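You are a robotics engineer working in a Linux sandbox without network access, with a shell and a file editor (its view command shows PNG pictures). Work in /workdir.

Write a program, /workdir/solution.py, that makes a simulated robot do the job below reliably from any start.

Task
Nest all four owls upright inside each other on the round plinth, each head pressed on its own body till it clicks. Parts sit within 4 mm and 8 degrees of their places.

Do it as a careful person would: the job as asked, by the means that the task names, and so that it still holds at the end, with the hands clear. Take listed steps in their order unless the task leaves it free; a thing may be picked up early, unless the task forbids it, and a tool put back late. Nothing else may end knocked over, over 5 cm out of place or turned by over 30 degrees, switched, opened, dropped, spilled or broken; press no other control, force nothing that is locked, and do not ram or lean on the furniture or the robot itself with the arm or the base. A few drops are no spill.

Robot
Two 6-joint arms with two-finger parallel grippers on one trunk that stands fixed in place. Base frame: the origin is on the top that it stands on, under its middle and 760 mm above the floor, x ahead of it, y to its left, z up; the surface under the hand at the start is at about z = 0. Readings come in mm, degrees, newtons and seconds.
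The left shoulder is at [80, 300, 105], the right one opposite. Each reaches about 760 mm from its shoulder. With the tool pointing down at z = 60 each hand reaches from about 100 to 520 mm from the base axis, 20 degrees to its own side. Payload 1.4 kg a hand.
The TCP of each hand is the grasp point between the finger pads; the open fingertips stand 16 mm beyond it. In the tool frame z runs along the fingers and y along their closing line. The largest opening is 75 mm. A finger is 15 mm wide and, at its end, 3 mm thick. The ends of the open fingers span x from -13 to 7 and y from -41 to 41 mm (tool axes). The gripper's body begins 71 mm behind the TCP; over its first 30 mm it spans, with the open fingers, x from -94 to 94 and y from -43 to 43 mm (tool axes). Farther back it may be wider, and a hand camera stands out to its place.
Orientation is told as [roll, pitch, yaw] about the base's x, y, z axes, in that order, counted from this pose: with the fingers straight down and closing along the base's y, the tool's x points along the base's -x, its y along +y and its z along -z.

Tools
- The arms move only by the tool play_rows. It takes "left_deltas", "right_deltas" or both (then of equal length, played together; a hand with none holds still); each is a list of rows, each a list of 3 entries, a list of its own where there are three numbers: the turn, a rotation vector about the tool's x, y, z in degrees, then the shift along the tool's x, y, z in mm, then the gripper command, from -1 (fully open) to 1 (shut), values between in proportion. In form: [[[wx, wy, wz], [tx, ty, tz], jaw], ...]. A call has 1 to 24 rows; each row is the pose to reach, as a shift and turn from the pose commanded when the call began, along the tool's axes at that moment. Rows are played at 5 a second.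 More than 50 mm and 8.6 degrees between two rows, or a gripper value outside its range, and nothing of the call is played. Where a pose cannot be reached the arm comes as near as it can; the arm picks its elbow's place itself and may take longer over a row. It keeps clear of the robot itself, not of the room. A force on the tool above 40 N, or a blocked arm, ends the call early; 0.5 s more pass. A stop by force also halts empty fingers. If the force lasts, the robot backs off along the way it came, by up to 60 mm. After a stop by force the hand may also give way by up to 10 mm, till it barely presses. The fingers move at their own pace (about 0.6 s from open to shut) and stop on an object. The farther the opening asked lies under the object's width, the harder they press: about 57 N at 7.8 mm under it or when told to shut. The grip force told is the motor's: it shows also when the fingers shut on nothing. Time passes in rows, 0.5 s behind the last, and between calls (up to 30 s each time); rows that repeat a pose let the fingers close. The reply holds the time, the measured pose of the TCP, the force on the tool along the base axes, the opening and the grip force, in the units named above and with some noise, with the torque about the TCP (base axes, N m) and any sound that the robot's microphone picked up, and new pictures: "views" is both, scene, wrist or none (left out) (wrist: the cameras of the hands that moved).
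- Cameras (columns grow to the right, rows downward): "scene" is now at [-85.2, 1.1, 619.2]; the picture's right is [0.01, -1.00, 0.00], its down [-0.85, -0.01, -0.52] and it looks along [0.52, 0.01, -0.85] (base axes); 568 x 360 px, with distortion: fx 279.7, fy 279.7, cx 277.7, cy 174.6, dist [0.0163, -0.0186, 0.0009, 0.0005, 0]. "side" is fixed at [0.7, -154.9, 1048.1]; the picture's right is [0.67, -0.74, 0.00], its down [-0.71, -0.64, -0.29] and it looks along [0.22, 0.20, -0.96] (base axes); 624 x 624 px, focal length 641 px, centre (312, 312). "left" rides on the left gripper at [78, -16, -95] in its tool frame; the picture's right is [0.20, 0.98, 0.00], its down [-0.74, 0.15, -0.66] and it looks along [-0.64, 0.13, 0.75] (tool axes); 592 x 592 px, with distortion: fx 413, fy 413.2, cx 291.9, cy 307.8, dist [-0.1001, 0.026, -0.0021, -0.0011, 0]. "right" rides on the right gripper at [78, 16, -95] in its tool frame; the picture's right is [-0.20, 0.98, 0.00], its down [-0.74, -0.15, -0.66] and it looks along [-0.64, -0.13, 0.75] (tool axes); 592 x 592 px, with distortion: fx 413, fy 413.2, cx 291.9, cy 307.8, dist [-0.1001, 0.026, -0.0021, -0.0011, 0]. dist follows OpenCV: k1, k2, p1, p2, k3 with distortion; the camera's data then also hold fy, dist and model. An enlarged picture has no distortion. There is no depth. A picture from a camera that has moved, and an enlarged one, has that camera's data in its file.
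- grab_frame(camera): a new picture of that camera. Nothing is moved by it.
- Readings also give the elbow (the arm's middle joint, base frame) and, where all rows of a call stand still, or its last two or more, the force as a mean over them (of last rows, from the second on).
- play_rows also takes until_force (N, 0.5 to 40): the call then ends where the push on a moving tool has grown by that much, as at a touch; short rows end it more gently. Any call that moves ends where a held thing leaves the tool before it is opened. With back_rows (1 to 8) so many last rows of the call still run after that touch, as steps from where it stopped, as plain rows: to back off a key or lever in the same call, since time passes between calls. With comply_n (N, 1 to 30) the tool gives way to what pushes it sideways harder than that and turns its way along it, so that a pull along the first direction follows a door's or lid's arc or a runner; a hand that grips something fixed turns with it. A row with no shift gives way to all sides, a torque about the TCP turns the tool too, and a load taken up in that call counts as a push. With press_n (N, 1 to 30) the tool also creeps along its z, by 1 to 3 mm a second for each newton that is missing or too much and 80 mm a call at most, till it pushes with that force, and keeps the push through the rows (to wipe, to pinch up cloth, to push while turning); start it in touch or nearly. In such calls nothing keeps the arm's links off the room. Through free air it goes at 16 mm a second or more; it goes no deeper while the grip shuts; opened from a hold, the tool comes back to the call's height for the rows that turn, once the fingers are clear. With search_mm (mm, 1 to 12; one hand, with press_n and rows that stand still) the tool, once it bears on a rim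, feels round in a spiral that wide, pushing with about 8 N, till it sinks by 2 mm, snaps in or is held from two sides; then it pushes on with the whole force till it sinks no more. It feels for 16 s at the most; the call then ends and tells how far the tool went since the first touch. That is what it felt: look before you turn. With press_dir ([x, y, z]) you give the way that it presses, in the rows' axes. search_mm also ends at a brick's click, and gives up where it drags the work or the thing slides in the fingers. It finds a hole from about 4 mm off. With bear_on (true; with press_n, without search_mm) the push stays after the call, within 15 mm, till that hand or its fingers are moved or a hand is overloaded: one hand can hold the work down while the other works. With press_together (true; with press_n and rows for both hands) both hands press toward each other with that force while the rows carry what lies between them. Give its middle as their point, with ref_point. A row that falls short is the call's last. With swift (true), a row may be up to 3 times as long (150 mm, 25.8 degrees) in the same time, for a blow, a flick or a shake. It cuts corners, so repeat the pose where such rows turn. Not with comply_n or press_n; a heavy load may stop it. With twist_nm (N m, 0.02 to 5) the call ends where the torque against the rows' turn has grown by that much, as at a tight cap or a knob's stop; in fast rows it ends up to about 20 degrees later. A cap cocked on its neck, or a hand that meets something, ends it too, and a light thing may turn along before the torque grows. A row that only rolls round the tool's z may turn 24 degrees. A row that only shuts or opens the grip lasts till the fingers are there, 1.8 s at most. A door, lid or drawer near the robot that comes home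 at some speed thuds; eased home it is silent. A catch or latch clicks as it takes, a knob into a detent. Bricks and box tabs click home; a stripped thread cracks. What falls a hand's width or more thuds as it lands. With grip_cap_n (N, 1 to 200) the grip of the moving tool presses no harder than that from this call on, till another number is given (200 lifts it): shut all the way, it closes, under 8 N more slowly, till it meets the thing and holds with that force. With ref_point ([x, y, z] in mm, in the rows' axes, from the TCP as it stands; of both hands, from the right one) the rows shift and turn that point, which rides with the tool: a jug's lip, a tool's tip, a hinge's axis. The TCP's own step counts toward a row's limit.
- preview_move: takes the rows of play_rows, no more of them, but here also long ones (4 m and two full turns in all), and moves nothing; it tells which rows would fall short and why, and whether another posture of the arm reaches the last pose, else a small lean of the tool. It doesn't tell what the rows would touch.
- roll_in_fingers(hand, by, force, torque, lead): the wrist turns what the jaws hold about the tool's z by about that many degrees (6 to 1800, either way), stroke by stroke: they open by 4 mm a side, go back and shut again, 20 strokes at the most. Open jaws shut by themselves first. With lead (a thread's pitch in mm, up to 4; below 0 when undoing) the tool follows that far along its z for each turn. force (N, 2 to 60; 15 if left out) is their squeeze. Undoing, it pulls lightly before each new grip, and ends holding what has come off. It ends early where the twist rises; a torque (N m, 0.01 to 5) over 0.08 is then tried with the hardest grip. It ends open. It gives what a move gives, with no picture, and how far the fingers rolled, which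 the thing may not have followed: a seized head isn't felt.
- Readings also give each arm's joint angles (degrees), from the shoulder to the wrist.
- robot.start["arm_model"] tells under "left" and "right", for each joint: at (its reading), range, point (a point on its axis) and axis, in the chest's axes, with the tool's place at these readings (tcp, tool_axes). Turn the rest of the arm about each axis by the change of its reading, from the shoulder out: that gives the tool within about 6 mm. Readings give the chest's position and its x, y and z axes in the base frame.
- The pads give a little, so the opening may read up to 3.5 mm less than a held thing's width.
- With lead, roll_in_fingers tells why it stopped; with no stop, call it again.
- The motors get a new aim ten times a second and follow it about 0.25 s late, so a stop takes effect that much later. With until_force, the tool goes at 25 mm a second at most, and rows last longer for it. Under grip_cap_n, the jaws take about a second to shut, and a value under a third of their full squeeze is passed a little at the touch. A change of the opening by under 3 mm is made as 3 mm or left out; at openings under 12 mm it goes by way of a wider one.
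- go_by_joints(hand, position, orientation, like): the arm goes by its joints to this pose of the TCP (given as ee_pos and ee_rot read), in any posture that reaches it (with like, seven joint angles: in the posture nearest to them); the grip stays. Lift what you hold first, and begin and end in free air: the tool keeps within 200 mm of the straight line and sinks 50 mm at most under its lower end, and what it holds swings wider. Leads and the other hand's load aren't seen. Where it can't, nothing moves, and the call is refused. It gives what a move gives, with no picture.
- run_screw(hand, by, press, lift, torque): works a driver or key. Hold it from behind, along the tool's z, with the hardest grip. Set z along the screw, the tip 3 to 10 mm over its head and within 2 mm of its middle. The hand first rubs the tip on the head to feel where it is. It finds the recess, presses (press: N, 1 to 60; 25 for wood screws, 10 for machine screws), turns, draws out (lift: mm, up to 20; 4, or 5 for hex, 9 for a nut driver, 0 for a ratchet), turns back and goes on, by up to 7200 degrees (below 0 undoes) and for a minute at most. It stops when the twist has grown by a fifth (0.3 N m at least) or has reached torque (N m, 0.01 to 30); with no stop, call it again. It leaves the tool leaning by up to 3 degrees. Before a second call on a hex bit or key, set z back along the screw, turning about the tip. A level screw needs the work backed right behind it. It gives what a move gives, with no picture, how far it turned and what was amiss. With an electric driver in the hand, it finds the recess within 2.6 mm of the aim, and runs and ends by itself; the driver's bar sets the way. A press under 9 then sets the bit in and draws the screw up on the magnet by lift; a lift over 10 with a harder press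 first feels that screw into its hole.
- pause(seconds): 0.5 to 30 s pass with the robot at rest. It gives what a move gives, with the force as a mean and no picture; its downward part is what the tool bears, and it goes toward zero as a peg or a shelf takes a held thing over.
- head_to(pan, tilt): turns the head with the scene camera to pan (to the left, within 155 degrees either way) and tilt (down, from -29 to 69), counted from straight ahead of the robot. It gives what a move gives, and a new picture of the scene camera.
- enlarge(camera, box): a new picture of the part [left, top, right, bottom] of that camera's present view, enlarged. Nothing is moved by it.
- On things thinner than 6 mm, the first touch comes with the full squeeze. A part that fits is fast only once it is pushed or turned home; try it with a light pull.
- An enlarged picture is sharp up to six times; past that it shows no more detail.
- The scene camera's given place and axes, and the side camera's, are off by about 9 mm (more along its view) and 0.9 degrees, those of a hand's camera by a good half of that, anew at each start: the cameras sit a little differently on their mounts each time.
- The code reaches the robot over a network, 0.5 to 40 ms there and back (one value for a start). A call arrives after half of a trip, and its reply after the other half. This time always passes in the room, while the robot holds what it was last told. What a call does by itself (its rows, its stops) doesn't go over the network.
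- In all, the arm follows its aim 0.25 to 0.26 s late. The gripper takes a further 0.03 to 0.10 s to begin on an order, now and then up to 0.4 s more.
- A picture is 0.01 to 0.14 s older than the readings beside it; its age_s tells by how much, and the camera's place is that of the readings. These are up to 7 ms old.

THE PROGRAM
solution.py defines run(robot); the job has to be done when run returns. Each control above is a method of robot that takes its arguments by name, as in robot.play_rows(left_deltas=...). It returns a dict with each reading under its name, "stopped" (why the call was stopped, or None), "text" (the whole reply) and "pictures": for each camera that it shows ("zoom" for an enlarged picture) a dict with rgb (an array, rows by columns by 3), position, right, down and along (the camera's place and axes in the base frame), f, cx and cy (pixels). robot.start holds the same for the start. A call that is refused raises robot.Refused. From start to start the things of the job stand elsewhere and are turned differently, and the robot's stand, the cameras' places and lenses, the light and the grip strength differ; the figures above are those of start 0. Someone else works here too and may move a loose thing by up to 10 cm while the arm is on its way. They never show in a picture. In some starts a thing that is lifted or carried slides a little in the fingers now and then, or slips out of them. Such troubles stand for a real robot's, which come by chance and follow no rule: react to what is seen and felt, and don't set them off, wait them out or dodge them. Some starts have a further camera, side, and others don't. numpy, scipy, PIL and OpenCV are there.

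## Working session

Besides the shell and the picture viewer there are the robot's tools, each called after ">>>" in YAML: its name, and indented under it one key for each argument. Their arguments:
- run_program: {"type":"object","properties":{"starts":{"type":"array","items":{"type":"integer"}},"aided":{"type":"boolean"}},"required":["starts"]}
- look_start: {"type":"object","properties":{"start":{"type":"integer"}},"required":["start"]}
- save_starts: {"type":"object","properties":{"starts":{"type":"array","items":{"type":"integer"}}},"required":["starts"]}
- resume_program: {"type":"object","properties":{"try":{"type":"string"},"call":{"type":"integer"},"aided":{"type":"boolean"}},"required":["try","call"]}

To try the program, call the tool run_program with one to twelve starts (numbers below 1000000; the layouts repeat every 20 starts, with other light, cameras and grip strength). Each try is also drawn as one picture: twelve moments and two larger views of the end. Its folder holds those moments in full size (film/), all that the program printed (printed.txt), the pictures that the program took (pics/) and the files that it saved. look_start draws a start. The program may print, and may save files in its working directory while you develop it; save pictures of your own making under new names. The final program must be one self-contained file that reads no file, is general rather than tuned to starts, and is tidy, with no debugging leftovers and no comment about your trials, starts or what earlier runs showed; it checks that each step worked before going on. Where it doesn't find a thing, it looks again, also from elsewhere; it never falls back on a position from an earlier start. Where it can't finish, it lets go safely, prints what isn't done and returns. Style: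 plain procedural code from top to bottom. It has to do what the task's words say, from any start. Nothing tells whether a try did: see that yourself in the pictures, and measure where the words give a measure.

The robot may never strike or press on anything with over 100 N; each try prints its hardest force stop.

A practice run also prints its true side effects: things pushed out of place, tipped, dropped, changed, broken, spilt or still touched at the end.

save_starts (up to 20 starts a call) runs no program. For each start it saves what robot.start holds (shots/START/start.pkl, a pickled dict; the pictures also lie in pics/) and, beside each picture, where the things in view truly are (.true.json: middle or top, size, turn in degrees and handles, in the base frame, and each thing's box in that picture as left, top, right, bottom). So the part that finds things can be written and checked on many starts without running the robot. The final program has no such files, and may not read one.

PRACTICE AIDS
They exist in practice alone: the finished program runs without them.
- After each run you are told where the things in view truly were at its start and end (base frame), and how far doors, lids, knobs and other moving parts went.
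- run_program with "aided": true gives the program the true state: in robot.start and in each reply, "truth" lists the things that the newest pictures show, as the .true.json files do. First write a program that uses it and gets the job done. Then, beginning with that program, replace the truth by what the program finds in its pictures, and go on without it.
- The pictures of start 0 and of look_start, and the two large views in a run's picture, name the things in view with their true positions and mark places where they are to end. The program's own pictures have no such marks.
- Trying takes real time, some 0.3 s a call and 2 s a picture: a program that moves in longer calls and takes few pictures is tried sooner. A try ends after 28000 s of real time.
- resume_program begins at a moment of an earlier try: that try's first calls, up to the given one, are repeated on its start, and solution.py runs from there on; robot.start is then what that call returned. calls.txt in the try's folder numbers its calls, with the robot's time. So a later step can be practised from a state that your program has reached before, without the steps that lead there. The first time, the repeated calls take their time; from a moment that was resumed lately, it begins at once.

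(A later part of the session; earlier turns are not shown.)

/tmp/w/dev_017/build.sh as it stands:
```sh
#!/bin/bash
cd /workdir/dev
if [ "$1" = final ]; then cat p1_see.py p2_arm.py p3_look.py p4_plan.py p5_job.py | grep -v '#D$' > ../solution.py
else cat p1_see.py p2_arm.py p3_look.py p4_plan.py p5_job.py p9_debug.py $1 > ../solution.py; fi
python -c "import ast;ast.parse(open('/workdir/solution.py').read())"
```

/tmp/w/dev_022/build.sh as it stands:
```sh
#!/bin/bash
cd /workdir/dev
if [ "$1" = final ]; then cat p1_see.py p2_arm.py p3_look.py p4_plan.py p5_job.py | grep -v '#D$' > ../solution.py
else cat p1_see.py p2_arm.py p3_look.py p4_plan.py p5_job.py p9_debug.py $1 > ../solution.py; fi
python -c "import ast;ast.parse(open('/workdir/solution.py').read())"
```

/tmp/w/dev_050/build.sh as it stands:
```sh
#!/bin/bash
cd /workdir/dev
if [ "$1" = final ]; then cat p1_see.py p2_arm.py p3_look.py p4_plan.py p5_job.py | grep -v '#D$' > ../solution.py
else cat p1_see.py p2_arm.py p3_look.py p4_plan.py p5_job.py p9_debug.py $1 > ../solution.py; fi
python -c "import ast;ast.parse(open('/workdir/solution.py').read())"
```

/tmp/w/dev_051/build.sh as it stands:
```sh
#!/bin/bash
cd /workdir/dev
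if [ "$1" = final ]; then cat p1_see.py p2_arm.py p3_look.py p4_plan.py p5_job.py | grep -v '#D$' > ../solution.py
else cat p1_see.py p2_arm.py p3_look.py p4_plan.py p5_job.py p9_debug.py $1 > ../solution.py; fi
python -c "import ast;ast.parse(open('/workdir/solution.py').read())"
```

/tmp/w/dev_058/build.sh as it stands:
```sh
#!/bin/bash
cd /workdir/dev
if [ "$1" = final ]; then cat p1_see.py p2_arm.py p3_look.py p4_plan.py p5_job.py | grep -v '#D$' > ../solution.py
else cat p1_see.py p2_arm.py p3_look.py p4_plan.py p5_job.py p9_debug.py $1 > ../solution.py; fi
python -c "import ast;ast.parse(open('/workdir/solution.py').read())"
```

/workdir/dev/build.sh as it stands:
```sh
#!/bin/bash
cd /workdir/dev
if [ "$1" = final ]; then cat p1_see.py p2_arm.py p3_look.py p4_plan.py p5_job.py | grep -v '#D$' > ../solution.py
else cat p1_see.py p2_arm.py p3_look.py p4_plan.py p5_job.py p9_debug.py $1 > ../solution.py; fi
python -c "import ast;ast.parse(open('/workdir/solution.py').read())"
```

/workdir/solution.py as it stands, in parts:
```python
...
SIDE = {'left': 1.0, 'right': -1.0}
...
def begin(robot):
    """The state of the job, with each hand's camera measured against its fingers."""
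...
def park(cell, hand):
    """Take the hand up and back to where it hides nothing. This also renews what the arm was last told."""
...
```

>>> run_program:
  starts: [4001,4022,4045,4066,4087,4108,4129,4150,4172,4195,4217,4233]

```text
start 4001: the program ran to its end; ended at 469 s after 580 calls; force stops 0; side effects: none; picture: runs/058_start4001/film.png
truly, at the start (base frame, mm): large owl body middle [385.0, -252.0, 30.0], turned 170.0 degrees; medium owl body middle [299.0, -147.0, 28.0], turned -16.0 degrees; small owl body middle [240.0, -259.0, 24.0], turned -30.0 degrees; baby owl middle [240.0, -321.0, 30.0], turned 90.0 degrees; large owl head middle [236.0, 245.0, 35.0], turned -122.0 degrees; medium owl head middle [189.0, 86.0, 27.0], turned 87.0 degrees; small owl head middle [235.0, 150.0, 25.0], turned -87.0 degrees; milk jug middle [445.0, 355.0, 50.0], turned -170.0 degrees; owl body board middle [300.0, -235.0, 4.0], turned -90.0 degrees; leaflet middle [586.0, -270.0, 133.0], turned -89.0 degrees; teapot lid middle [599.0, 233.0, 129.0], turned 110.0 degrees; teapot middle [600.0, 230.0, 59.0], turned 110.0 degrees; owl head board middle [235.0, 156.0, 4.0], turned -87.0 degrees; kettle middle [507.0, 503.0, 114.0], turned 165.0 degrees; kettle base middle [537.0, 495.0, 12.0], turned 165.0 degrees; poetry book middle [350.0, -560.0, 33.0], turned 85.0 degrees
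truly, at the end (base frame, mm): large owl body middle [301.0, -40.0, 37.0], turned -149.0 degrees; medium owl body middle [300.0, -40.0, 37.0], turned -5.0 degrees; small owl body middle [300.0, -40.0, 37.0], turned -47.0 degrees; baby owl middle [300.0, -41.0, 47.0], turned -84.0 degrees; large owl head middle [301.0, -40.0, 84.0], turned -180.0 degrees; medium owl head middle [300.0, -40.0, 75.0], turned 102.0 degrees; small owl head middle [300.0, -40.0, 66.0], turned -119.0 degrees; water jug middle [290.0, 570.0, 105.0], turned 110.0 degrees; kettle lid middle [534.0, 496.0, 215.0], turned to -0.0 degrees (shut 0.0, open 82.0); poetry book middle [350.0, -560.0, 33.0], turned 85.0 degrees; travel book middle [350.0, -560.0, 12.0], turned 98.0 degrees; milk jug middle [445.0, 355.0, 50.0], turned -170.0 degrees; kettle middle [507.0, 503.0, 114.0], turned 165.0 degrees; owl body board middle [300.0, -235.0, 4.0], turned -90.0 degrees; leaflet middle [586.0, -270.0, 133.0], turned -89.0 degrees; kettle switch middle [509.0, 603.0, 38.0], turned to 0.0 degrees (shut 0.0, open 14.0)
truly, parts that move: kettle lid turns from 0 (shut) to 82 (open) degrees: -0 at the start, -0 to -0 on the way, -0 at the end; kettle switch turns from 0 (shut) to 14 (open) degrees: 0 at the start, 0 to 0 on the way, 0 at the end
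baby: the baby is not where it was
All four owls are nested, and each head has clicked.

start 4022: the program ran to its end; ended at 504 s after 621 calls; force stops 0; side effects: none; picture: runs/058_start4022/film.png
truly, at the start (base frame, mm): large owl body middle [288.0, -382.0, 32.0], turned 159.0 degrees; medium owl body middle [222.0, -306.0, 28.0], turned 91.0 degrees; small owl body middle [324.0, -242.0, 24.0], turned 10.0 degrees; baby owl middle [209.0, -359.0, 30.0], turned -97.0 degrees; large owl head middle [155.0, 238.0, 31.0], turned 142.0 degrees; medium owl head middle [205.0, 18.0, 30.0], turned 144.0 degrees; small owl head middle [169.0, 142.0, 25.0], turned 12.0 degrees; milk jug middle [395.0, 305.0, 50.0], turned -170.0 degrees; leaflet middle [544.0, -309.0, 133.0], turned -89.0 degrees; kettle middle [457.0, 453.0, 114.0], turned 165.0 degrees; owl body board middle [259.0, -314.0, 4.0], turned -97.0 degrees; teapot lid middle [549.0, 183.0, 129.0], turned 110.0 degrees; kettle lid middle [484.0, 446.0, 215.0], turned to -0.0 degrees (shut 0.0, open 82.0); kettle base middle [487.0, 445.0, 12.0], turned 165.0 degrees; teapot middle [550.0, 180.0, 59.0], turned 110.0 degrees; water jug middle [240.0, 520.0, 105.0], turned 110.0 degrees
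truly, at the end (base frame, mm): large owl body middle [251.0, -91.0, 37.0], turned -119.0 degrees; medium owl body middle [251.0, -90.0, 37.0], turned 89.0 degrees; small owl body middle [251.0, -90.0, 37.0], turned 39.0 degrees; baby owl middle [251.0, -90.0, 47.0], turned 23.0 degrees; large owl head middle [251.0, -91.0, 84.0], turned 60.0 degrees; medium owl head middle [251.0, -90.0, 75.0], turned 144.0 degrees; small owl head middle [251.0, -90.0, 66.0], turned -3.0 degrees; kettle lid middle [484.0, 446.0, 215.0], turned to -0.0 degrees (shut 0.0, open 82.0); water jug middle [240.0, 520.0, 105.0], turned 110.0 degrees; kettle middle [457.0, 453.0, 114.0], turned 165.0 degrees; milk jug middle [395.0, 305.0, 50.0], turned -170.0 degrees; owl body board middle [259.0, -314.0, 4.0], turned -97.0 degrees; poetry book middle [300.0, -610.0, 33.0], turned 85.0 degrees; travel book middle [300.0, -610.0, 12.0], turned 98.0 degrees; kettle switch middle [459.0, 553.0, 38.0], turned to 0.0 degrees (shut 0.0, open 14.0); leaflet middle [544.0, -309.0, 133.0], turned -89.0 degrees
truly, parts that move: kettle lid turns from 0 (shut) to 82 (open) degrees: -0 at the start, -0 to -0 on the way, -0 at the end; kettle switch turns from 0 (shut) to 14 (open) degrees: 0 at the start, 0 to 0 on the way, 0 at the end
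large body: the right arm stopped: stopped in row 5 (right hand): the held thing left the tool; the commanded pose is now the measured one
large body: the right arm stopped: stopped in row 7 (right hand): the held thing left the tool; the commanded pose is now the measured one
All four owls are nested, and each head has clicked.

start 4045: the program ran to its end; ended at 395 s after 501 calls; force stops 0; side effects: none; picture: runs/058_start4045/film.png
truly, at the start (base frame, mm): large owl body middle [329.0, -316.0, 32.0], turned 113.0 degrees; medium owl body middle [238.0, -216.0, 28.0], turned 85.0 degrees; small owl body middle [356.0, -213.0, 24.0], turned -113.0 degrees; baby owl middle [249.0, -312.0, 30.0], turned -23.0 degrees; large owl head middle [250.0, 267.0, 35.0], turned 38.0 degrees; medium owl head middle [249.0, 100.0, 30.0], turned 76.0 degrees; small owl head middle [227.0, 173.0, 25.0], turned 47.0 degrees; milk jug middle [445.0, 355.0, 50.0], turned -170.0 degrees; owl body board middle [303.0, -222.0, 4.0], turned -90.0 degrees; leaflet middle [594.0, -251.0, 133.0], turned -85.0 degrees; teapot lid middle [599.0, 233.0, 129.0], turned 110.0 degrees; teapot middle [600.0, 230.0, 59.0], turned 110.0 degrees; owl head board middle [239.0, 167.0, 4.0], turned -91.0 degrees; kettle middle [507.0, 503.0, 114.0], turned 165.0 degrees; kettle lid middle [534.0, 496.0, 215.0], turned to -0.0 degrees (shut 0.0, open 82.0); kettle base middle [537.0, 495.0, 12.0], turned 165.0 degrees
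truly, at the end (base frame, mm): large owl body middle [300.0, -39.0, 37.0], turned 176.0 degrees; medium owl body middle [300.0, -39.0, 37.0], turned 143.0 degrees; small owl body middle [300.0, -39.0, 37.0], turned -86.0 degrees; baby owl middle [299.0, -39.0, 47.0], turned 55.0 degrees; large owl head middle [300.0, -39.0, 84.0], turned -23.0 degrees; medium owl head middle [300.0, -39.0, 75.0], turned 63.0 degrees; small owl head middle [300.0, -39.0, 66.0], turned 19.0 degrees; water jug middle [290.0, 570.0, 105.0], turned 110.0 degrees; kettle lid middle [534.0, 496.0, 215.0], turned to -0.0 degrees (shut 0.0, open 82.0); milk jug middle [445.0, 355.0, 50.0], turned -170.0 degrees; poetry book middle [350.0, -560.0, 33.0], turned 85.0 degrees; kettle middle [507.0, 503.0, 114.0], turned 165.0 degrees; travel book middle [350.0, -560.0, 12.0], turned 98.0 degrees; owl body board middle [303.0, -222.0, 4.0], turned -90.0 degrees; kettle switch middle [509.0, 603.0, 38.0], turned to 0.0 degrees (shut 0.0, open 14.0); owl head board middle [239.0, 167.0, 4.0], turned -91.0 degrees
truly, parts that move: kettle lid turns from 0 (shut) to 82 (open) degrees: -0 at the start, -0 to -0 on the way, -0 at the end; kettle switch turns from 0 (shut) to 14 (open) degrees: 0 at the start, 0 to 0 on the way, 0 at the end
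All four owls are nested, and each head has clicked.

start 4066: the program ran to its end; ended at 429 s after 527 calls; force stops 0; side effects: none; picture: runs/058_start4066/film.png
truly, at the start (base frame, mm): large owl body middle [380.0, -316.0, 32.0], turned 24.0 degrees; medium owl body middle [246.0, -203.0, 28.0], turned 146.0 degrees; small owl body middle [308.0, -126.0, 19.0], turned -17.0 degrees; baby owl middle [264.0, -319.0, 30.0], turned -134.0 degrees; large owl head middle [276.0, 255.0, 33.0], turned 159.0 degrees; medium owl head middle [250.0, 49.0, 28.0], turned -148.0 degrees; small owl head middle [231.0, 159.0, 25.0], turned -91.0 degrees; milk jug middle [445.0, 355.0, 50.0], turned -170.0 degrees; owl body board middle [309.0, -236.0, 4.0], turned -92.0 degrees; leaflet middle [585.0, -265.0, 133.0], turned -88.0 degrees; teapot lid middle [599.0, 233.0, 129.0], turned 110.0 degrees; teapot middle [600.0, 230.0, 59.0], turned 110.0 degrees; kettle middle [507.0, 503.0, 114.0], turned 165.0 degrees; owl head board middle [231.0, 165.0, 4.0], turned -91.0 degrees; kettle base middle [537.0, 495.0, 12.0], turned 165.0 degrees; poetry book middle [350.0, -560.0, 33.0], turned 85.0 degrees
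truly, at the end (base frame, mm): large owl body middle [300.0, -40.0, 37.0], turned 69.0 degrees; medium owl body middle [300.0, -39.0, 37.0], turned 164.0 degrees; small owl body middle [300.0, -39.0, 37.0], turned -51.0 degrees; baby owl middle [299.0, -41.0, 47.0], turned -87.0 degrees; large owl head middle [300.0, -40.0, 84.0], turned 99.0 degrees; medium owl head middle [300.0, -39.0, 75.0], turned -152.0 degrees; small owl head middle [300.0, -39.0, 66.0], turned -121.0 degrees; water jug middle [290.0, 570.0, 105.0], turned 110.0 degrees; kettle lid middle [534.0, 496.0, 215.0], turned to -0.0 degrees (shut 0.0, open 82.0); poetry book middle [350.0, -560.0, 33.0], turned 85.0 degrees; milk jug middle [445.0, 355.0, 50.0], turned -170.0 degrees; kettle middle [507.0, 503.0, 114.0], turned 165.0 degrees; travel book middle [350.0, -560.0, 12.0], turned 98.0 degrees; owl body board middle [309.0, -236.0, 4.0], turned -92.0 degrees; kettle switch middle [509.0, 603.0, 38.0], turned to 0.0 degrees (shut 0.0, open 14.0); leaflet middle [585.0, -265.0, 133.0], turned -88.0 degrees
truly, parts that move: kettle lid turns from 0 (shut) to 82 (open) degrees: -0 at the start, -0 to -0 on the way, -0 at the end; kettle switch turns from 0 (shut) to 14 (open) degrees: 0 at the start, 0 to 0 on the way, 0 at the end
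All four owls are nested, and each head has clicked.

start 4087: the program ran to its end; ended at 447 s after 556 calls; force stops 0; side effects: none; picture: runs/058_start4087/film.png
truly, at the start (base frame, mm): large owl body middle [343.0, -313.0, 32.0], turned 154.0 degrees; medium owl body middle [272.0, -171.0, 28.0], turned -23.0 degrees; small owl body middle [367.0, -126.0, 20.0], turned -143.0 degrees; baby owl middle [235.0, -316.0, 30.0], turned 6.0 degrees; large owl head middle [206.0, 232.0, 35.0], turned -170.0 degrees; medium owl head middle [190.0, 78.0, 27.0], turned -41.0 degrees; small owl head middle [261.0, 153.0, 25.0], turned -56.0 degrees; milk jug middle [445.0, 355.0, 50.0], turned -170.0 degrees; owl body board middle [300.0, -235.0, 4.0], turned -90.0 degrees; teapot lid middle [599.0, 233.0, 129.0], turned 110.0 degrees; leaflet middle [618.0, -263.0, 133.0], turned -99.0 degrees; teapot middle [600.0, 230.0, 59.0], turned 110.0 degrees; owl head board middle [237.0, 165.0, 4.0], turned -90.0 degrees; kettle middle [507.0, 503.0, 114.0], turned 165.0 degrees; kettle base middle [537.0, 495.0, 12.0], turned 165.0 degrees; water jug middle [290.0, 570.0, 105.0], turned 110.0 degrees
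truly, at the end (base frame, mm): large owl body middle [300.0, -41.0, 37.0], turned -159.0 degrees; medium owl body middle [300.0, -41.0, 37.0], turned -10.0 degrees; small owl body middle [299.0, -41.0, 37.0], turned -165.0 degrees; baby owl middle [299.0, -42.0, 47.0], turned 80.0 degrees; large owl head middle [300.0, -41.0, 84.0], turned 96.0 degrees; medium owl head middle [300.0, -41.0, 75.0], turned 23.0 degrees; small owl head middle [299.0, -41.0, 66.0], turned -86.0 degrees; water jug middle [290.0, 570.0, 105.0], turned 110.0 degrees; kettle lid middle [534.0, 496.0, 215.0], turned to -0.0 degrees (shut 0.0, open 82.0); poetry book middle [350.0, -560.0, 33.0], turned 85.0 degrees; milk jug middle [445.0, 355.0, 50.0], turned -170.0 degrees; travel book middle [350.0, -560.0, 12.0], turned 98.0 degrees; kettle middle [507.0, 503.0, 114.0], turned 165.0 degrees; owl body board middle [300.0, -235.0, 4.0], turned -90.0 degrees; owl head board middle [237.0, 165.0, 4.0], turned -90.0 degrees; kettle switch middle [509.0, 603.0, 38.0], turned to 0.0 degrees (shut 0.0, open 14.0)
truly, parts that move: kettle lid turns from 0 (shut) to 82 (open) degrees: -0 at the start, -0 to -0 on the way, -0 at the end; kettle switch turns from 0 (shut) to 14 (open) degrees: 0 at the start, 0 to 0 on the way, 0 at the end
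medium body: the medium body is not where it was
All four owls are nested, and each head has clicked.

start 4108: the program ran to its end; ended at 528 s after 633 calls; force stops 0; side effects: none; picture: runs/058_start4108/film.png
truly, at the start (base frame, mm): large owl body middle [333.0, -385.0, 30.0], turned -33.0 degrees; medium owl body middle [155.0, -230.0, 26.0], turned -68.0 degrees; small owl body middle [278.0, -257.0, 24.0], turned 41.0 degrees; baby owl middle [207.0, -377.0, 30.0], turned -42.0 degrees; large owl head middle [211.0, 192.0, 35.0], turned -113.0 degrees; medium owl head middle [187.0, 37.0, 30.0], turned -90.0 degrees; small owl head middle [167.0, 118.0, 25.0], turned 82.0 degrees; milk jug middle [395.0, 305.0, 50.0], turned -170.0 degrees; leaflet middle [530.0, -318.0, 133.0], turned -90.0 degrees; kettle middle [457.0, 453.0, 114.0], turned 165.0 degrees; owl body board middle [250.0, -285.0, 4.0], turned -90.0 degrees; teapot lid middle [549.0, 183.0, 129.0], turned 110.0 degrees; kettle lid middle [484.0, 446.0, 215.0], turned to -0.0 degrees (shut 0.0, open 82.0); kettle base middle [487.0, 445.0, 12.0], turned 165.0 degrees; teapot middle [550.0, 180.0, 59.0], turned 110.0 degrees; water jug middle [240.0, 520.0, 105.0], turned 110.0 degrees
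truly, at the end (base frame, mm): large owl body middle [249.0, -90.0, 37.0], turned 1.0 degrees; medium owl body middle [249.0, -90.0, 37.0], turned -3.0 degrees; small owl body middle [249.0, -89.0, 37.0], turned 80.0 degrees; baby owl middle [248.0, -88.0, 47.0], turned 65.0 degrees; large owl head middle [249.0, -90.0, 84.0], turned -158.0 degrees; medium owl head middle [249.0, -90.0, 75.0], turned -86.0 degrees; small owl head middle [249.0, -89.0, 66.0], turned 67.0 degrees; kettle lid middle [484.0, 446.0, 215.0], turned to -0.0 degrees (shut 0.0, open 82.0); water jug middle [240.0, 520.0, 105.0], turned 110.0 degrees; kettle middle [457.0, 453.0, 114.0], turned 165.0 degrees; owl body board middle [250.0, -285.0, 4.0], turned -90.0 degrees; poetry book middle [300.0, -610.0, 33.0], turned 85.0 degrees; milk jug middle [395.0, 305.0, 50.0], turned -170.0 degrees; leaflet middle [530.0, -318.0, 133.0], turned -90.0 degrees; travel book middle [300.0, -610.0, 12.0], turned 98.0 degrees; kettle switch middle [459.0, 553.0, 38.0], turned to 0.0 degrees (shut 0.0, open 14.0)
truly, parts that move: kettle lid turns from 0 (shut) to 82 (open) degrees: -0 at the start, -0 to -0 on the way, -0 at the end; kettle switch turns from 0 (shut) to 14 (open) degrees: 0 at the start, 0 to 0 on the way, 0 at the end
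large body: the right arm stopped: stopped in row 7 (right hand): the held thing left the tool; the commanded pose is now the measured one
All four owls are nested, and each head has clicked.

start 4129: the program ran to its end; ended at 503 s after 591 calls; force stops 0; side effects: none; picture: runs/058_start4129/film.png
truly, at the start (base frame, mm): large owl body middle [318.0, -315.0, 32.0], turned 88.0 degrees; medium owl body middle [301.0, -150.0, 28.0], turned -14.0 degrees; small owl body middle [330.0, -234.0, 24.0], turned 92.0 degrees; baby owl middle [410.0, -222.0, 12.0], turned -94.0 degrees; large owl head middle [261.0, 286.0, 32.0], turned -80.0 degrees; medium owl head middle [245.0, 44.0, 27.0], turned 89.0 degrees; small owl head middle [214.0, 192.0, 25.0], turned -58.0 degrees; milk jug middle [445.0, 355.0, 50.0], turned -170.0 degrees; owl body board middle [300.0, -235.0, 4.0], turned -90.0 degrees; leaflet middle [582.0, -283.0, 133.0], turned -89.0 degrees; teapot lid middle [599.0, 233.0, 129.0], turned 110.0 degrees; teapot middle [600.0, 230.0, 59.0], turned 110.0 degrees; kettle middle [507.0, 503.0, 114.0], turned 165.0 degrees; owl head board middle [230.0, 166.0, 4.0], turned -95.0 degrees; kettle base middle [537.0, 495.0, 12.0], turned 165.0 degrees; poetry book middle [350.0, -560.0, 33.0], turned 85.0 degrees
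truly, at the end (base frame, mm): large owl body middle [301.0, -40.0, 37.0], turned 130.0 degrees; medium owl body middle [301.0, -40.0, 37.0], turned 7.0 degrees; small owl body middle [301.0, -40.0, 37.0], turned 121.0 degrees; baby owl middle [300.0, -40.0, 47.0], turned 4.0 degrees; large owl head middle [301.0, -40.0, 84.0], turned -156.0 degrees; medium owl head middle [301.0, -40.0, 75.0], turned 89.0 degrees; small owl head middle [301.0, -40.0, 66.0], turned -102.0 degrees; water jug middle [290.0, 570.0, 105.0], turned 110.0 degrees; kettle lid middle [534.0, 496.0, 215.0], turned to -0.0 degrees (shut 0.0, open 82.0); poetry book middle [350.0, -560.0, 33.0], turned 85.0 degrees; milk jug middle [445.0, 355.0, 50.0], turned -170.0 degrees; kettle middle [507.0, 503.0, 114.0], turned 165.0 degrees; travel book middle [350.0, -560.0, 12.0], turned 98.0 degrees; owl body board middle [300.0, -235.0, 4.0], turned -90.0 degrees; kettle switch middle [509.0, 603.0, 38.0], turned to 0.0 degrees (shut 0.0, open 14.0); owl head board middle [230.0, 166.0, 4.0], turned -94.0 degrees
truly, parts that move: kettle lid turns from 0 (shut) to 82 (open) degrees: -0 at the start, -0 to -0 on the way, -0 at the end; kettle switch turns from 0 (shut) to 14 (open) degrees: 0 at the start, 0 to 0 on the way, 0 at the end
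All four owls are nested, and each head has clicked.

start 4150: the program ran to its end; ended at 461 s after 560 calls; force stops 0; side effects: none; picture: runs/058_start4150/film.png
truly, at the start (base frame, mm): large owl body middle [337.0, -407.0, 30.0], turned -45.0 degrees; medium owl body middle [181.0, -318.0, 28.0], turned -164.0 degrees; small owl body middle [311.0, -241.0, 18.0], turned -163.0 degrees; baby owl middle [196.0, -405.0, 30.0], turned -139.0 degrees; large owl head middle [192.0, 131.0, 35.0], turned -110.0 degrees; medium owl head middle [183.0, -34.0, 30.0], turned -83.0 degrees; small owl head middle [164.0, 21.0, 25.0], turned -72.0 degrees; milk jug middle [395.0, 255.0, 50.0], turned -170.0 degrees; poetry book middle [300.0, -660.0, 33.0], turned 85.0 degrees; travel book middle [300.0, -660.0, 12.0], turned 98.0 degrees; teapot lid middle [549.0, 133.0, 129.0], turned 110.0 degrees; kettle middle [457.0, 403.0, 114.0], turned 165.0 degrees; teapot middle [550.0, 130.0, 59.0], turned 110.0 degrees; kettle lid middle [484.0, 396.0, 215.0], turned to -0.0 degrees (shut 0.0, open 82.0); kettle base middle [487.0, 395.0, 12.0], turned 165.0 degrees; water jug middle [240.0, 470.0, 105.0], turned 110.0 degrees
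truly, at the end (base frame, mm): large owl body middle [249.0, -139.0, 37.0], turned 17.0 degrees; medium owl body middle [249.0, -139.0, 37.0], turned -73.0 degrees; small owl body middle [249.0, -140.0, 37.0], turned -172.0 degrees; baby owl middle [249.0, -140.0, 47.0], turned -22.0 degrees; large owl head middle [249.0, -139.0, 84.0], turned -139.0 degrees; medium owl head middle [249.0, -139.0, 75.0], turned -98.0 degrees; small owl head middle [249.0, -140.0, 66.0], turned -70.0 degrees; kettle lid middle [484.0, 396.0, 215.0], turned to -0.0 degrees (shut 0.0, open 82.0); water jug middle [240.0, 470.0, 105.0], turned 110.0 degrees; kettle middle [457.0, 403.0, 114.0], turned 165.0 degrees; owl body board middle [250.0, -367.0, 4.0], turned -88.0 degrees; kettle switch middle [459.0, 503.0, 38.0], turned to 0.0 degrees (shut 0.0, open 14.0); milk jug middle [395.0, 255.0, 50.0], turned -170.0 degrees; poetry book middle [300.0, -660.0, 33.0], turned 85.0 degrees; leaflet middle [568.0, -354.0, 133.0], turned -87.0 degrees; kettle base middle [487.0, 395.0, 12.0], turned 165.0 degrees
truly, parts that move: kettle lid turns from 0 (shut) to 82 (open) degrees: -0 at the start, -0 to -0 on the way, -0 at the end; kettle switch turns from 0 (shut) to 14 (open) degrees: 0 at the start, 0 to 0 on the way, 0 at the end
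All four owls are nested, and each head has clicked.

start 4172: the program ran to its end; ended at 484 s after 604 calls; force stops 0; side effects: none; picture: runs/058_start4172/film.png
truly, at the start (base frame, mm): large owl body middle [226.0, -429.0, 32.0], turned 106.0 degrees; medium owl body middle [189.0, -302.0, 28.0], turned -106.0 degrees; small owl body middle [279.0, -304.0, 24.0], turned 3.0 degrees; baby owl middle [208.0, -205.0, 12.0], turned 0.0 degrees; large owl head middle [218.0, 168.0, 32.0], turned -132.0 degrees; medium owl head middle [192.0, -46.0, 30.0], turned 21.0 degrees; small owl head middle [153.0, 49.0, 25.0], turned 116.0 degrees; milk jug middle [395.0, 255.0, 50.0], turned -170.0 degrees; leaflet middle [578.0, -351.0, 133.0], turned -94.0 degrees; owl body board middle [257.0, -336.0, 4.0], turned -83.0 degrees; teapot lid middle [549.0, 133.0, 129.0], turned 110.0 degrees; kettle middle [457.0, 403.0, 114.0], turned 165.0 degrees; teapot middle [550.0, 130.0, 59.0], turned 110.0 degrees; kettle lid middle [484.0, 396.0, 215.0], turned to -0.0 degrees (shut 0.0, open 82.0); kettle base middle [487.0, 395.0, 12.0], turned 165.0 degrees; owl plinth middle [250.0, -140.0, 9.0], turned -90.0 degrees
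truly, at the end (base frame, mm): large owl body middle [249.0, -140.0, 37.0], turned -165.0 degrees; medium owl body middle [249.0, -140.0, 37.0], turned -32.0 degrees; small owl body middle [248.0, -140.0, 37.0], turned 47.0 degrees; baby owl middle [248.0, -141.0, 47.0], turned -127.0 degrees; large owl head middle [249.0, -140.0, 84.0], turned -176.0 degrees; medium owl head middle [249.0, -140.0, 75.0], turned -8.0 degrees; small owl head middle [248.0, -140.0, 66.0], turned 135.0 degrees; kettle lid middle [484.0, 396.0, 215.0], turned to -0.0 degrees (shut 0.0, open 82.0); water jug middle [240.0, 470.0, 105.0], turned 110.0 degrees; kettle middle [457.0, 403.0, 114.0], turned 165.0 degrees; owl body board middle [257.0, -336.0, 4.0], turned -83.0 degrees; kettle switch middle [459.0, 503.0, 38.0], turned to 0.0 degrees (shut 0.0, open 14.0); milk jug middle [395.0, 255.0, 50.0], turned -170.0 degrees; poetry book middle [300.0, -660.0, 33.0], turned 85.0 degrees; leaflet middle [578.0, -351.0, 133.0], turned -94.0 degrees; travel book middle [300.0, -660.0, 12.0], turned 98.0 degrees
truly, parts that move: kettle lid turns from 0 (shut) to 82 (open) degrees: -0 at the start, -0 to -0 on the way, -0 at the end; kettle switch turns from 0 (shut) to 14 (open) degrees: 0 at the start, 0 to 0 on the way, 0 at the end
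All four owls are nested, and each head has clicked.

start 4195: the program ran to its end; ended at 431 s after 503 calls; force stops 0; side effects: none; picture: runs/058_start4195/film.png
truly, at the start (base frame, mm): large owl body middle [341.0, -219.0, 32.0], turned 100.0 degrees; medium owl body middle [240.0, -198.0, 28.0], turned -121.0 degrees; small owl body middle [329.0, -57.0, 24.0], turned -101.0 degrees; baby owl middle [372.0, -136.0, 30.0], turned -132.0 degrees; large owl head middle [189.0, 386.0, 31.0], turned -109.0 degrees; medium owl head middle [254.0, 196.0, 30.0], turned -63.0 degrees; small owl head middle [224.0, 277.0, 25.0], turned -84.0 degrees; milk jug middle [445.0, 455.0, 50.0], turned -170.0 degrees; poetry book middle [350.0, -460.0, 33.0], turned 85.0 degrees; owl head board middle [237.0, 265.0, 4.0], turned -90.0 degrees; travel book middle [350.0, -460.0, 12.0], turned 98.0 degrees; teapot lid middle [599.0, 333.0, 129.0], turned 110.0 degrees; sugar bowl lid middle [530.0, 130.0, 76.0], turned 90.0 degrees; teapot middle [600.0, 330.0, 59.0], turned 110.0 degrees; owl body board middle [303.0, -132.0, 4.0], turned -91.0 degrees; sugar bowl middle [530.0, 130.0, 33.0], turned 90.0 degrees
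truly, at the end (base frame, mm): large owl body middle [300.0, 60.0, 37.0], turned 145.0 degrees; medium owl body middle [300.0, 60.0, 37.0], turned -78.0 degrees; small owl body middle [300.0, 60.0, 37.0], turned -83.0 degrees; baby owl middle [300.0, 61.0, 47.0], turned -107.0 degrees; large owl head middle [300.0, 60.0, 84.0], turned 131.0 degrees; medium owl head middle [300.0, 60.0, 75.0], turned -77.0 degrees; small owl head middle [300.0, 60.0, 66.0], turned -159.0 degrees; poetry book middle [350.0, -460.0, 33.0], turned 85.0 degrees; kettle lid middle [534.0, 596.0, 215.0], turned to -0.0 degrees (shut 0.0, open 82.0); travel book middle [350.0, -460.0, 12.0], turned 98.0 degrees; water jug middle [290.0, 670.0, 105.0], turned 110.0 degrees; milk jug middle [445.0, 455.0, 50.0], turned -170.0 degrees; owl head board middle [237.0, 265.0, 4.0], turned -90.0 degrees; kettle middle [507.0, 603.0, 114.0], turned 165.0 degrees; teapot lid middle [599.0, 333.0, 129.0], turned 110.0 degrees
truly, parts that move: kettle lid turns from 0 (shut) to 82 (open) degrees: -0 at the start, -0 to -0 on the way, -0 at the end
All four owls are nested, and each head has clicked.

start 4217: the program ran to its end; ended at 509 s after 660 calls; force stops 0; side effects: none; picture: runs/058_start4217/film.png
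truly, at the start (base frame, mm): large owl body middle [311.0, -239.0, 30.0], turned 170.0 degrees; medium owl body middle [196.0, -28.0, 25.0], turned -58.0 degrees; small owl body middle [295.0, -46.0, 24.0], turned 47.0 degrees; baby owl middle [240.0, -172.0, 30.0], turned -78.0 degrees; large owl head middle [235.0, 356.0, 32.0], turned 155.0 degrees; medium owl head middle [187.0, 187.0, 30.0], turned -90.0 degrees; small owl head middle [144.0, 252.0, 23.0], turned -6.0 degrees; teapot lid middle [549.0, 333.0, 129.0], turned 110.0 degrees; teapot middle [550.0, 330.0, 59.0], turned 110.0 degrees; milk jug middle [395.0, 455.0, 50.0], turned -170.0 degrees; sugar bowl lid middle [480.0, 130.0, 76.0], turned 90.0 degrees; leaflet middle [550.0, -165.0, 133.0], turned -88.0 degrees; sugar bowl middle [480.0, 130.0, 33.0], turned 90.0 degrees; poetry book middle [300.0, -460.0, 33.0], turned 85.0 degrees; travel book middle [300.0, -460.0, 12.0], turned 98.0 degrees; owl head board middle [187.0, 265.0, 4.0], turned -90.0 degrees
truly, at the end (base frame, mm): large owl body middle [250.0, 61.0, 37.0], turned -115.0 degrees; medium owl body middle [250.0, 61.0, 37.0], turned -73.0 degrees; small owl body middle [250.0, 62.0, 37.0], turned 61.0 degrees; baby owl middle [251.0, 62.0, 47.0], turned -48.0 degrees; large owl head middle [250.0, 61.0, 84.0], turned 95.0 degrees; medium owl head middle [250.0, 61.0, 75.0], turned -135.0 degrees; small owl head middle [250.0, 62.0, 66.0], turned 0.0 degrees; kettle lid middle [484.0, 596.0, 215.0], turned to -0.0 degrees (shut 0.0, open 82.0); poetry book middle [300.0, -460.0, 33.0], turned 85.0 degrees; milk jug middle [395.0, 455.0, 50.0], turned -170.0 degrees; travel book middle [300.0, -460.0, 12.0], turned 98.0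 degrees; water jug middle [240.0, 670.0, 105.0], turned 110.0 degrees; teapot lid middle [549.0, 333.0, 129.0], turned 110.0 degrees; kettle middle [457.0, 603.0, 114.0], turned 165.0 degrees; owl head board middle [187.0, 265.0, 4.0], turned -90.0 degrees; teapot middle [550.0, 330.0, 59.0], turned 110.0 degrees
truly, parts that move: kettle lid turns from 0 (shut) to 82 (open) degrees: -0 at the start, -0 to -0 on the way, -0 at the end
All four owls are nested, and each head has clicked.

start 4233: the program ran to its end; ended at 385 s after 458 calls; force stops 0; side effects: none; picture: runs/058_start4233/film.png
truly, at the start (base frame, mm): large owl body middle [378.0, -225.0, 32.0], turned 128.0 degrees; medium owl body middle [332.0, -322.0, 28.0], turned 137.0 degrees; small owl body middle [257.0, -318.0, 24.0], turned -15.0 degrees; baby owl middle [254.0, -249.0, 30.0], turned -36.0 degrees; large owl head middle [215.0, 211.0, 35.0], turned -23.0 degrees; medium owl head middle [257.0, 57.0, 28.0], turned -139.0 degrees; small owl head middle [212.0, 135.0, 25.0], turned -135.0 degrees; milk jug middle [445.0, 355.0, 50.0], turned -170.0 degrees; owl body board middle [305.0, -230.0, 4.0], turned -86.0 degrees; leaflet middle [587.0, -258.0, 133.0], turned -90.0 degrees; teapot lid middle [599.0, 233.0, 129.0], turned 110.0 degrees; teapot middle [600.0, 230.0, 59.0], turned 110.0 degrees; owl head board middle [230.0, 169.0, 4.0], turned -89.0 degrees; kettle middle [507.0, 503.0, 114.0], turned 165.0 degrees; kettle base middle [537.0, 495.0, 12.0], turned 165.0 degrees; poetry book middle [350.0, -560.0, 33.0], turned 85.0 degrees
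truly, at the end (base frame, mm): large owl body middle [300.0, -40.0, 37.0], turned 157.0 degrees; medium owl body middle [300.0, -40.0, 37.0], turned -178.0 degrees; small owl body middle [299.0, -40.0, 37.0], turned 56.0 degrees; baby owl middle [299.0, -40.0, 47.0], turned -16.0 degrees; large owl head middle [300.0, -40.0, 84.0], turned -83.0 degrees; medium owl head middle [300.0, -40.0, 75.0], turned -156.0 degrees; small owl head middle [299.0, -40.0, 66.0], turned -130.0 degrees; water jug middle [290.0, 570.0, 105.0], turned 110.0 degrees; kettle lid middle [534.0, 496.0, 215.0], turned to -0.0 degrees (shut 0.0, open 82.0); poetry book middle [350.0, -560.0, 33.0], turned 85.0 degrees; milk jug middle [445.0, 355.0, 50.0], turned -170.0 degrees; kettle middle [507.0, 503.0, 114.0], turned 165.0 degrees; travel book middle [350.0, -560.0, 12.0], turned 98.0 degrees; owl body board middle [305.0, -230.0, 4.0], turned -86.0 degrees; owl head board middle [230.0, 169.0, 4.0], turned -89.0 degrees; kettle switch middle [509.0, 603.0, 38.0], turned to 0.0 degrees (shut 0.0, open 14.0)
truly, parts that move: kettle lid turns from 0 (shut) to 82 (open) degrees: -0 at the start, -0 to -0 on the way, -0 at the end; kettle switch turns from 0 (shut) to 14 (open) degrees: 0 at the start, 0 to 0 on the way, 0 at the end
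All four owls are nested, and each head has clicked.
```

View /workdir/runs/058_start4022/film.png

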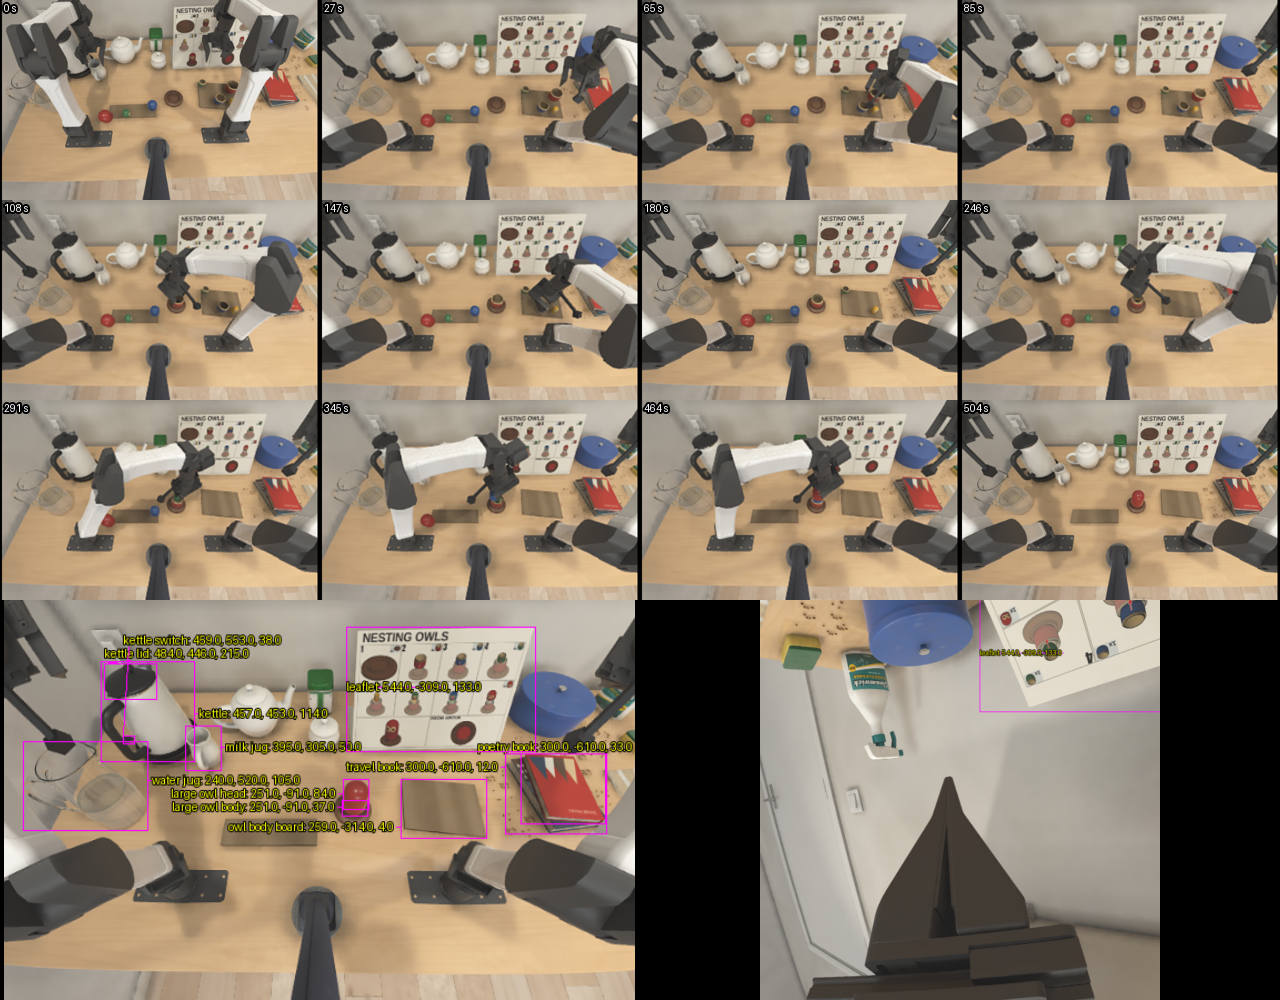

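View /workdir/start0/pics/000_scene.png

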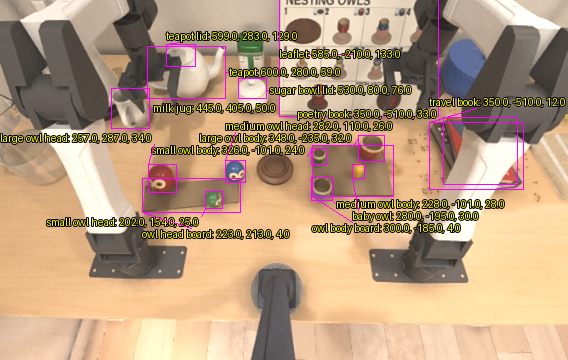

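```bash
cd /workdir; ls start0 start0/pics; ls runs/058_start4022 | head; df -h . | tail -1
```

```text
start0:
pics

start0/pics:
000_left.json
000_left.png
000_right.json
000_right.png
000_scene.json
000_scene.png
000_side.json
000_side.png
calls.txt
film
film.png
pics
printed.txt
solution.py
/dev/vda        252G  5.6G   76G   7% /
```

```bash
cd /workdir; ls runs/058_start4022/film | head -20; ls runs/001*/pics runs/002*/pics 2>/dev/null | head -30
```

```text
00_0s.png
01_27s.png
02_65s.png
03_85s.png
04_108s.png
05_147s.png
06_180s.png
07_246s.png
08_291s.png
09_345s.png
10_464s.png
11_504s.png
```

```bash
cd /workdir; cp solution.py /tmp/w/keep.py; cat > /tmp/w/extra.py <<'E'


def real_run(robot):
    cell = begin(robot)
    for hand in SIDE: park(cell, hand)
    r = robot.head_to(pan=-17, tilt=36)
    p = robot.enlarge(camera='scene', box=[195, 110, 365, 240])['pictures']['zoom']
    cv2.imwrite('leaf.png', cv2.resize(p['rgb'][..., ::-1], None, fx=1.6, fy=1.6, interpolation=cv2.INTER_CUBIC))
E
dev/build.sh /tmp/w/extra.py
```

```text
(no output)
```

>>> run_program:
  starts: [0]
  aided: true

```text
start 0: the program ran to its end; ended at 10 s after 12 calls; force stops 0; side effects: none; picture: runs/059_start0/film.png
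truly, at the start (base frame, mm): large owl body middle [348.0, -235.0, 32.0], turned -105.0 degrees; medium owl body middle [228.0, -101.0, 28.0], turned 88.0 degrees; small owl body middle [326.0, -101.0, 24.0], turned 38.0 degrees; baby owl middle [280.0, -195.0, 30.0], turned 149.0 degrees; large owl head middle [257.0, 287.0, 34.0], turned -105.0 degrees; medium owl head middle [282.0, 110.0, 26.0], turned -64.0 degrees; small owl head middle [202.0, 154.0, 25.0], turned -10.0 degrees; milk jug middle [445.0, 405.0, 50.0], turned -170.0 degrees; owl body board middle [300.0, -185.0, 4.0], turned -90.0 degrees; teapot lid middle [599.0, 283.0, 129.0], turned 110.0 degrees; leaflet middle [585.0, -210.0, 133.0], turned -90.0 degrees; teapot middle [600.0, 280.0, 59.0], turned 110.0 degrees; owl head board middle [223.0, 213.0, 4.0], turned -83.0 degrees; poetry book middle [350.0, -510.0, 33.0], turned 85.0 degrees; travel book middle [350.0, -510.0, 12.0], turned 98.0 degrees; sugar bowl lid middle [530.0, 80.0, 76.0], turned 90.0 degrees
truly, at the end (base frame, mm): large owl body middle [348.0, -235.0, 32.0], turned -105.0 degrees; medium owl body middle [228.0, -101.0, 28.0], turned 88.0 degrees; small owl body middle [326.0, -101.0, 24.0], turned 38.0 degrees; baby owl middle [280.0, -195.0, 30.0], turned 149.0 degrees; large owl head middle [257.0, 287.0, 34.0], turned -105.0 degrees; medium owl head middle [282.0, 110.0, 26.0], turned -64.0 degrees; small owl head middle [202.0, 154.0, 25.0], turned -10.0 degrees; water jug middle [290.0, 620.0, 105.0], turned 110.0 degrees; milk jug middle [445.0, 405.0, 50.0], turned -170.0 degrees; poetry book middle [350.0, -510.0, 33.0], turned 85.0 degrees; travel book middle [350.0, -510.0, 12.0], turned 98.0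 degrees; kettle middle [507.0, 553.0, 114.0], turned 165.0 degrees; owl head board middle [223.0, 213.0, 4.0], turned -83.0 degrees; teapot lid middle [599.0, 283.0, 129.0], turned 110.0 degrees; owl body board middle [300.0, -185.0, 4.0], turned -90.0 degrees
```

```bash
cd /workdir; cp /tmp/w/keep.py solution.py; ls runs/059_start0
```

```text
calls.txt
film
film.png
leaf.png
log.pkl
pics
printed.txt
solution.py
trace.txt
```

View /workdir/runs/059_start0/leaf.png

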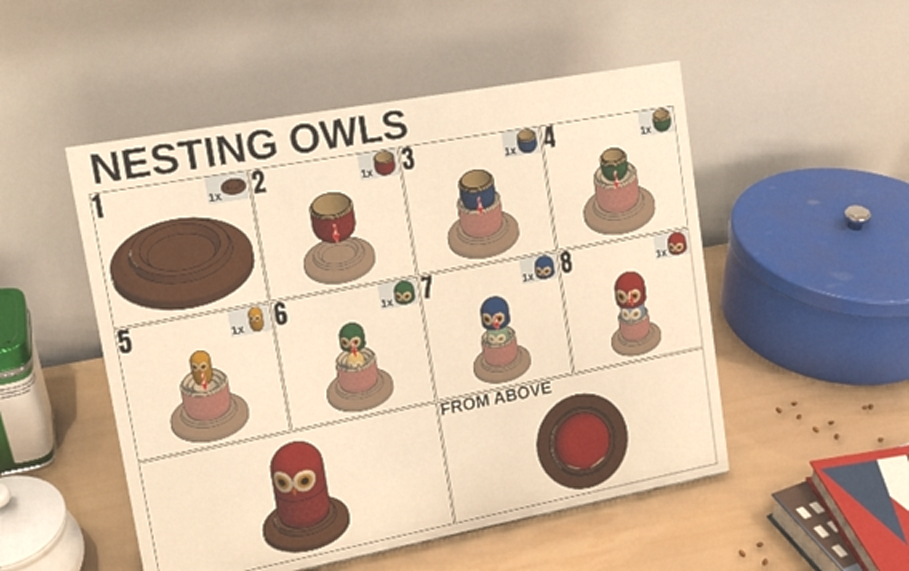

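```bash
cd /workdir; cmp solution.py /tmp/w/solution_058.py && echo same
```

```text
same
```

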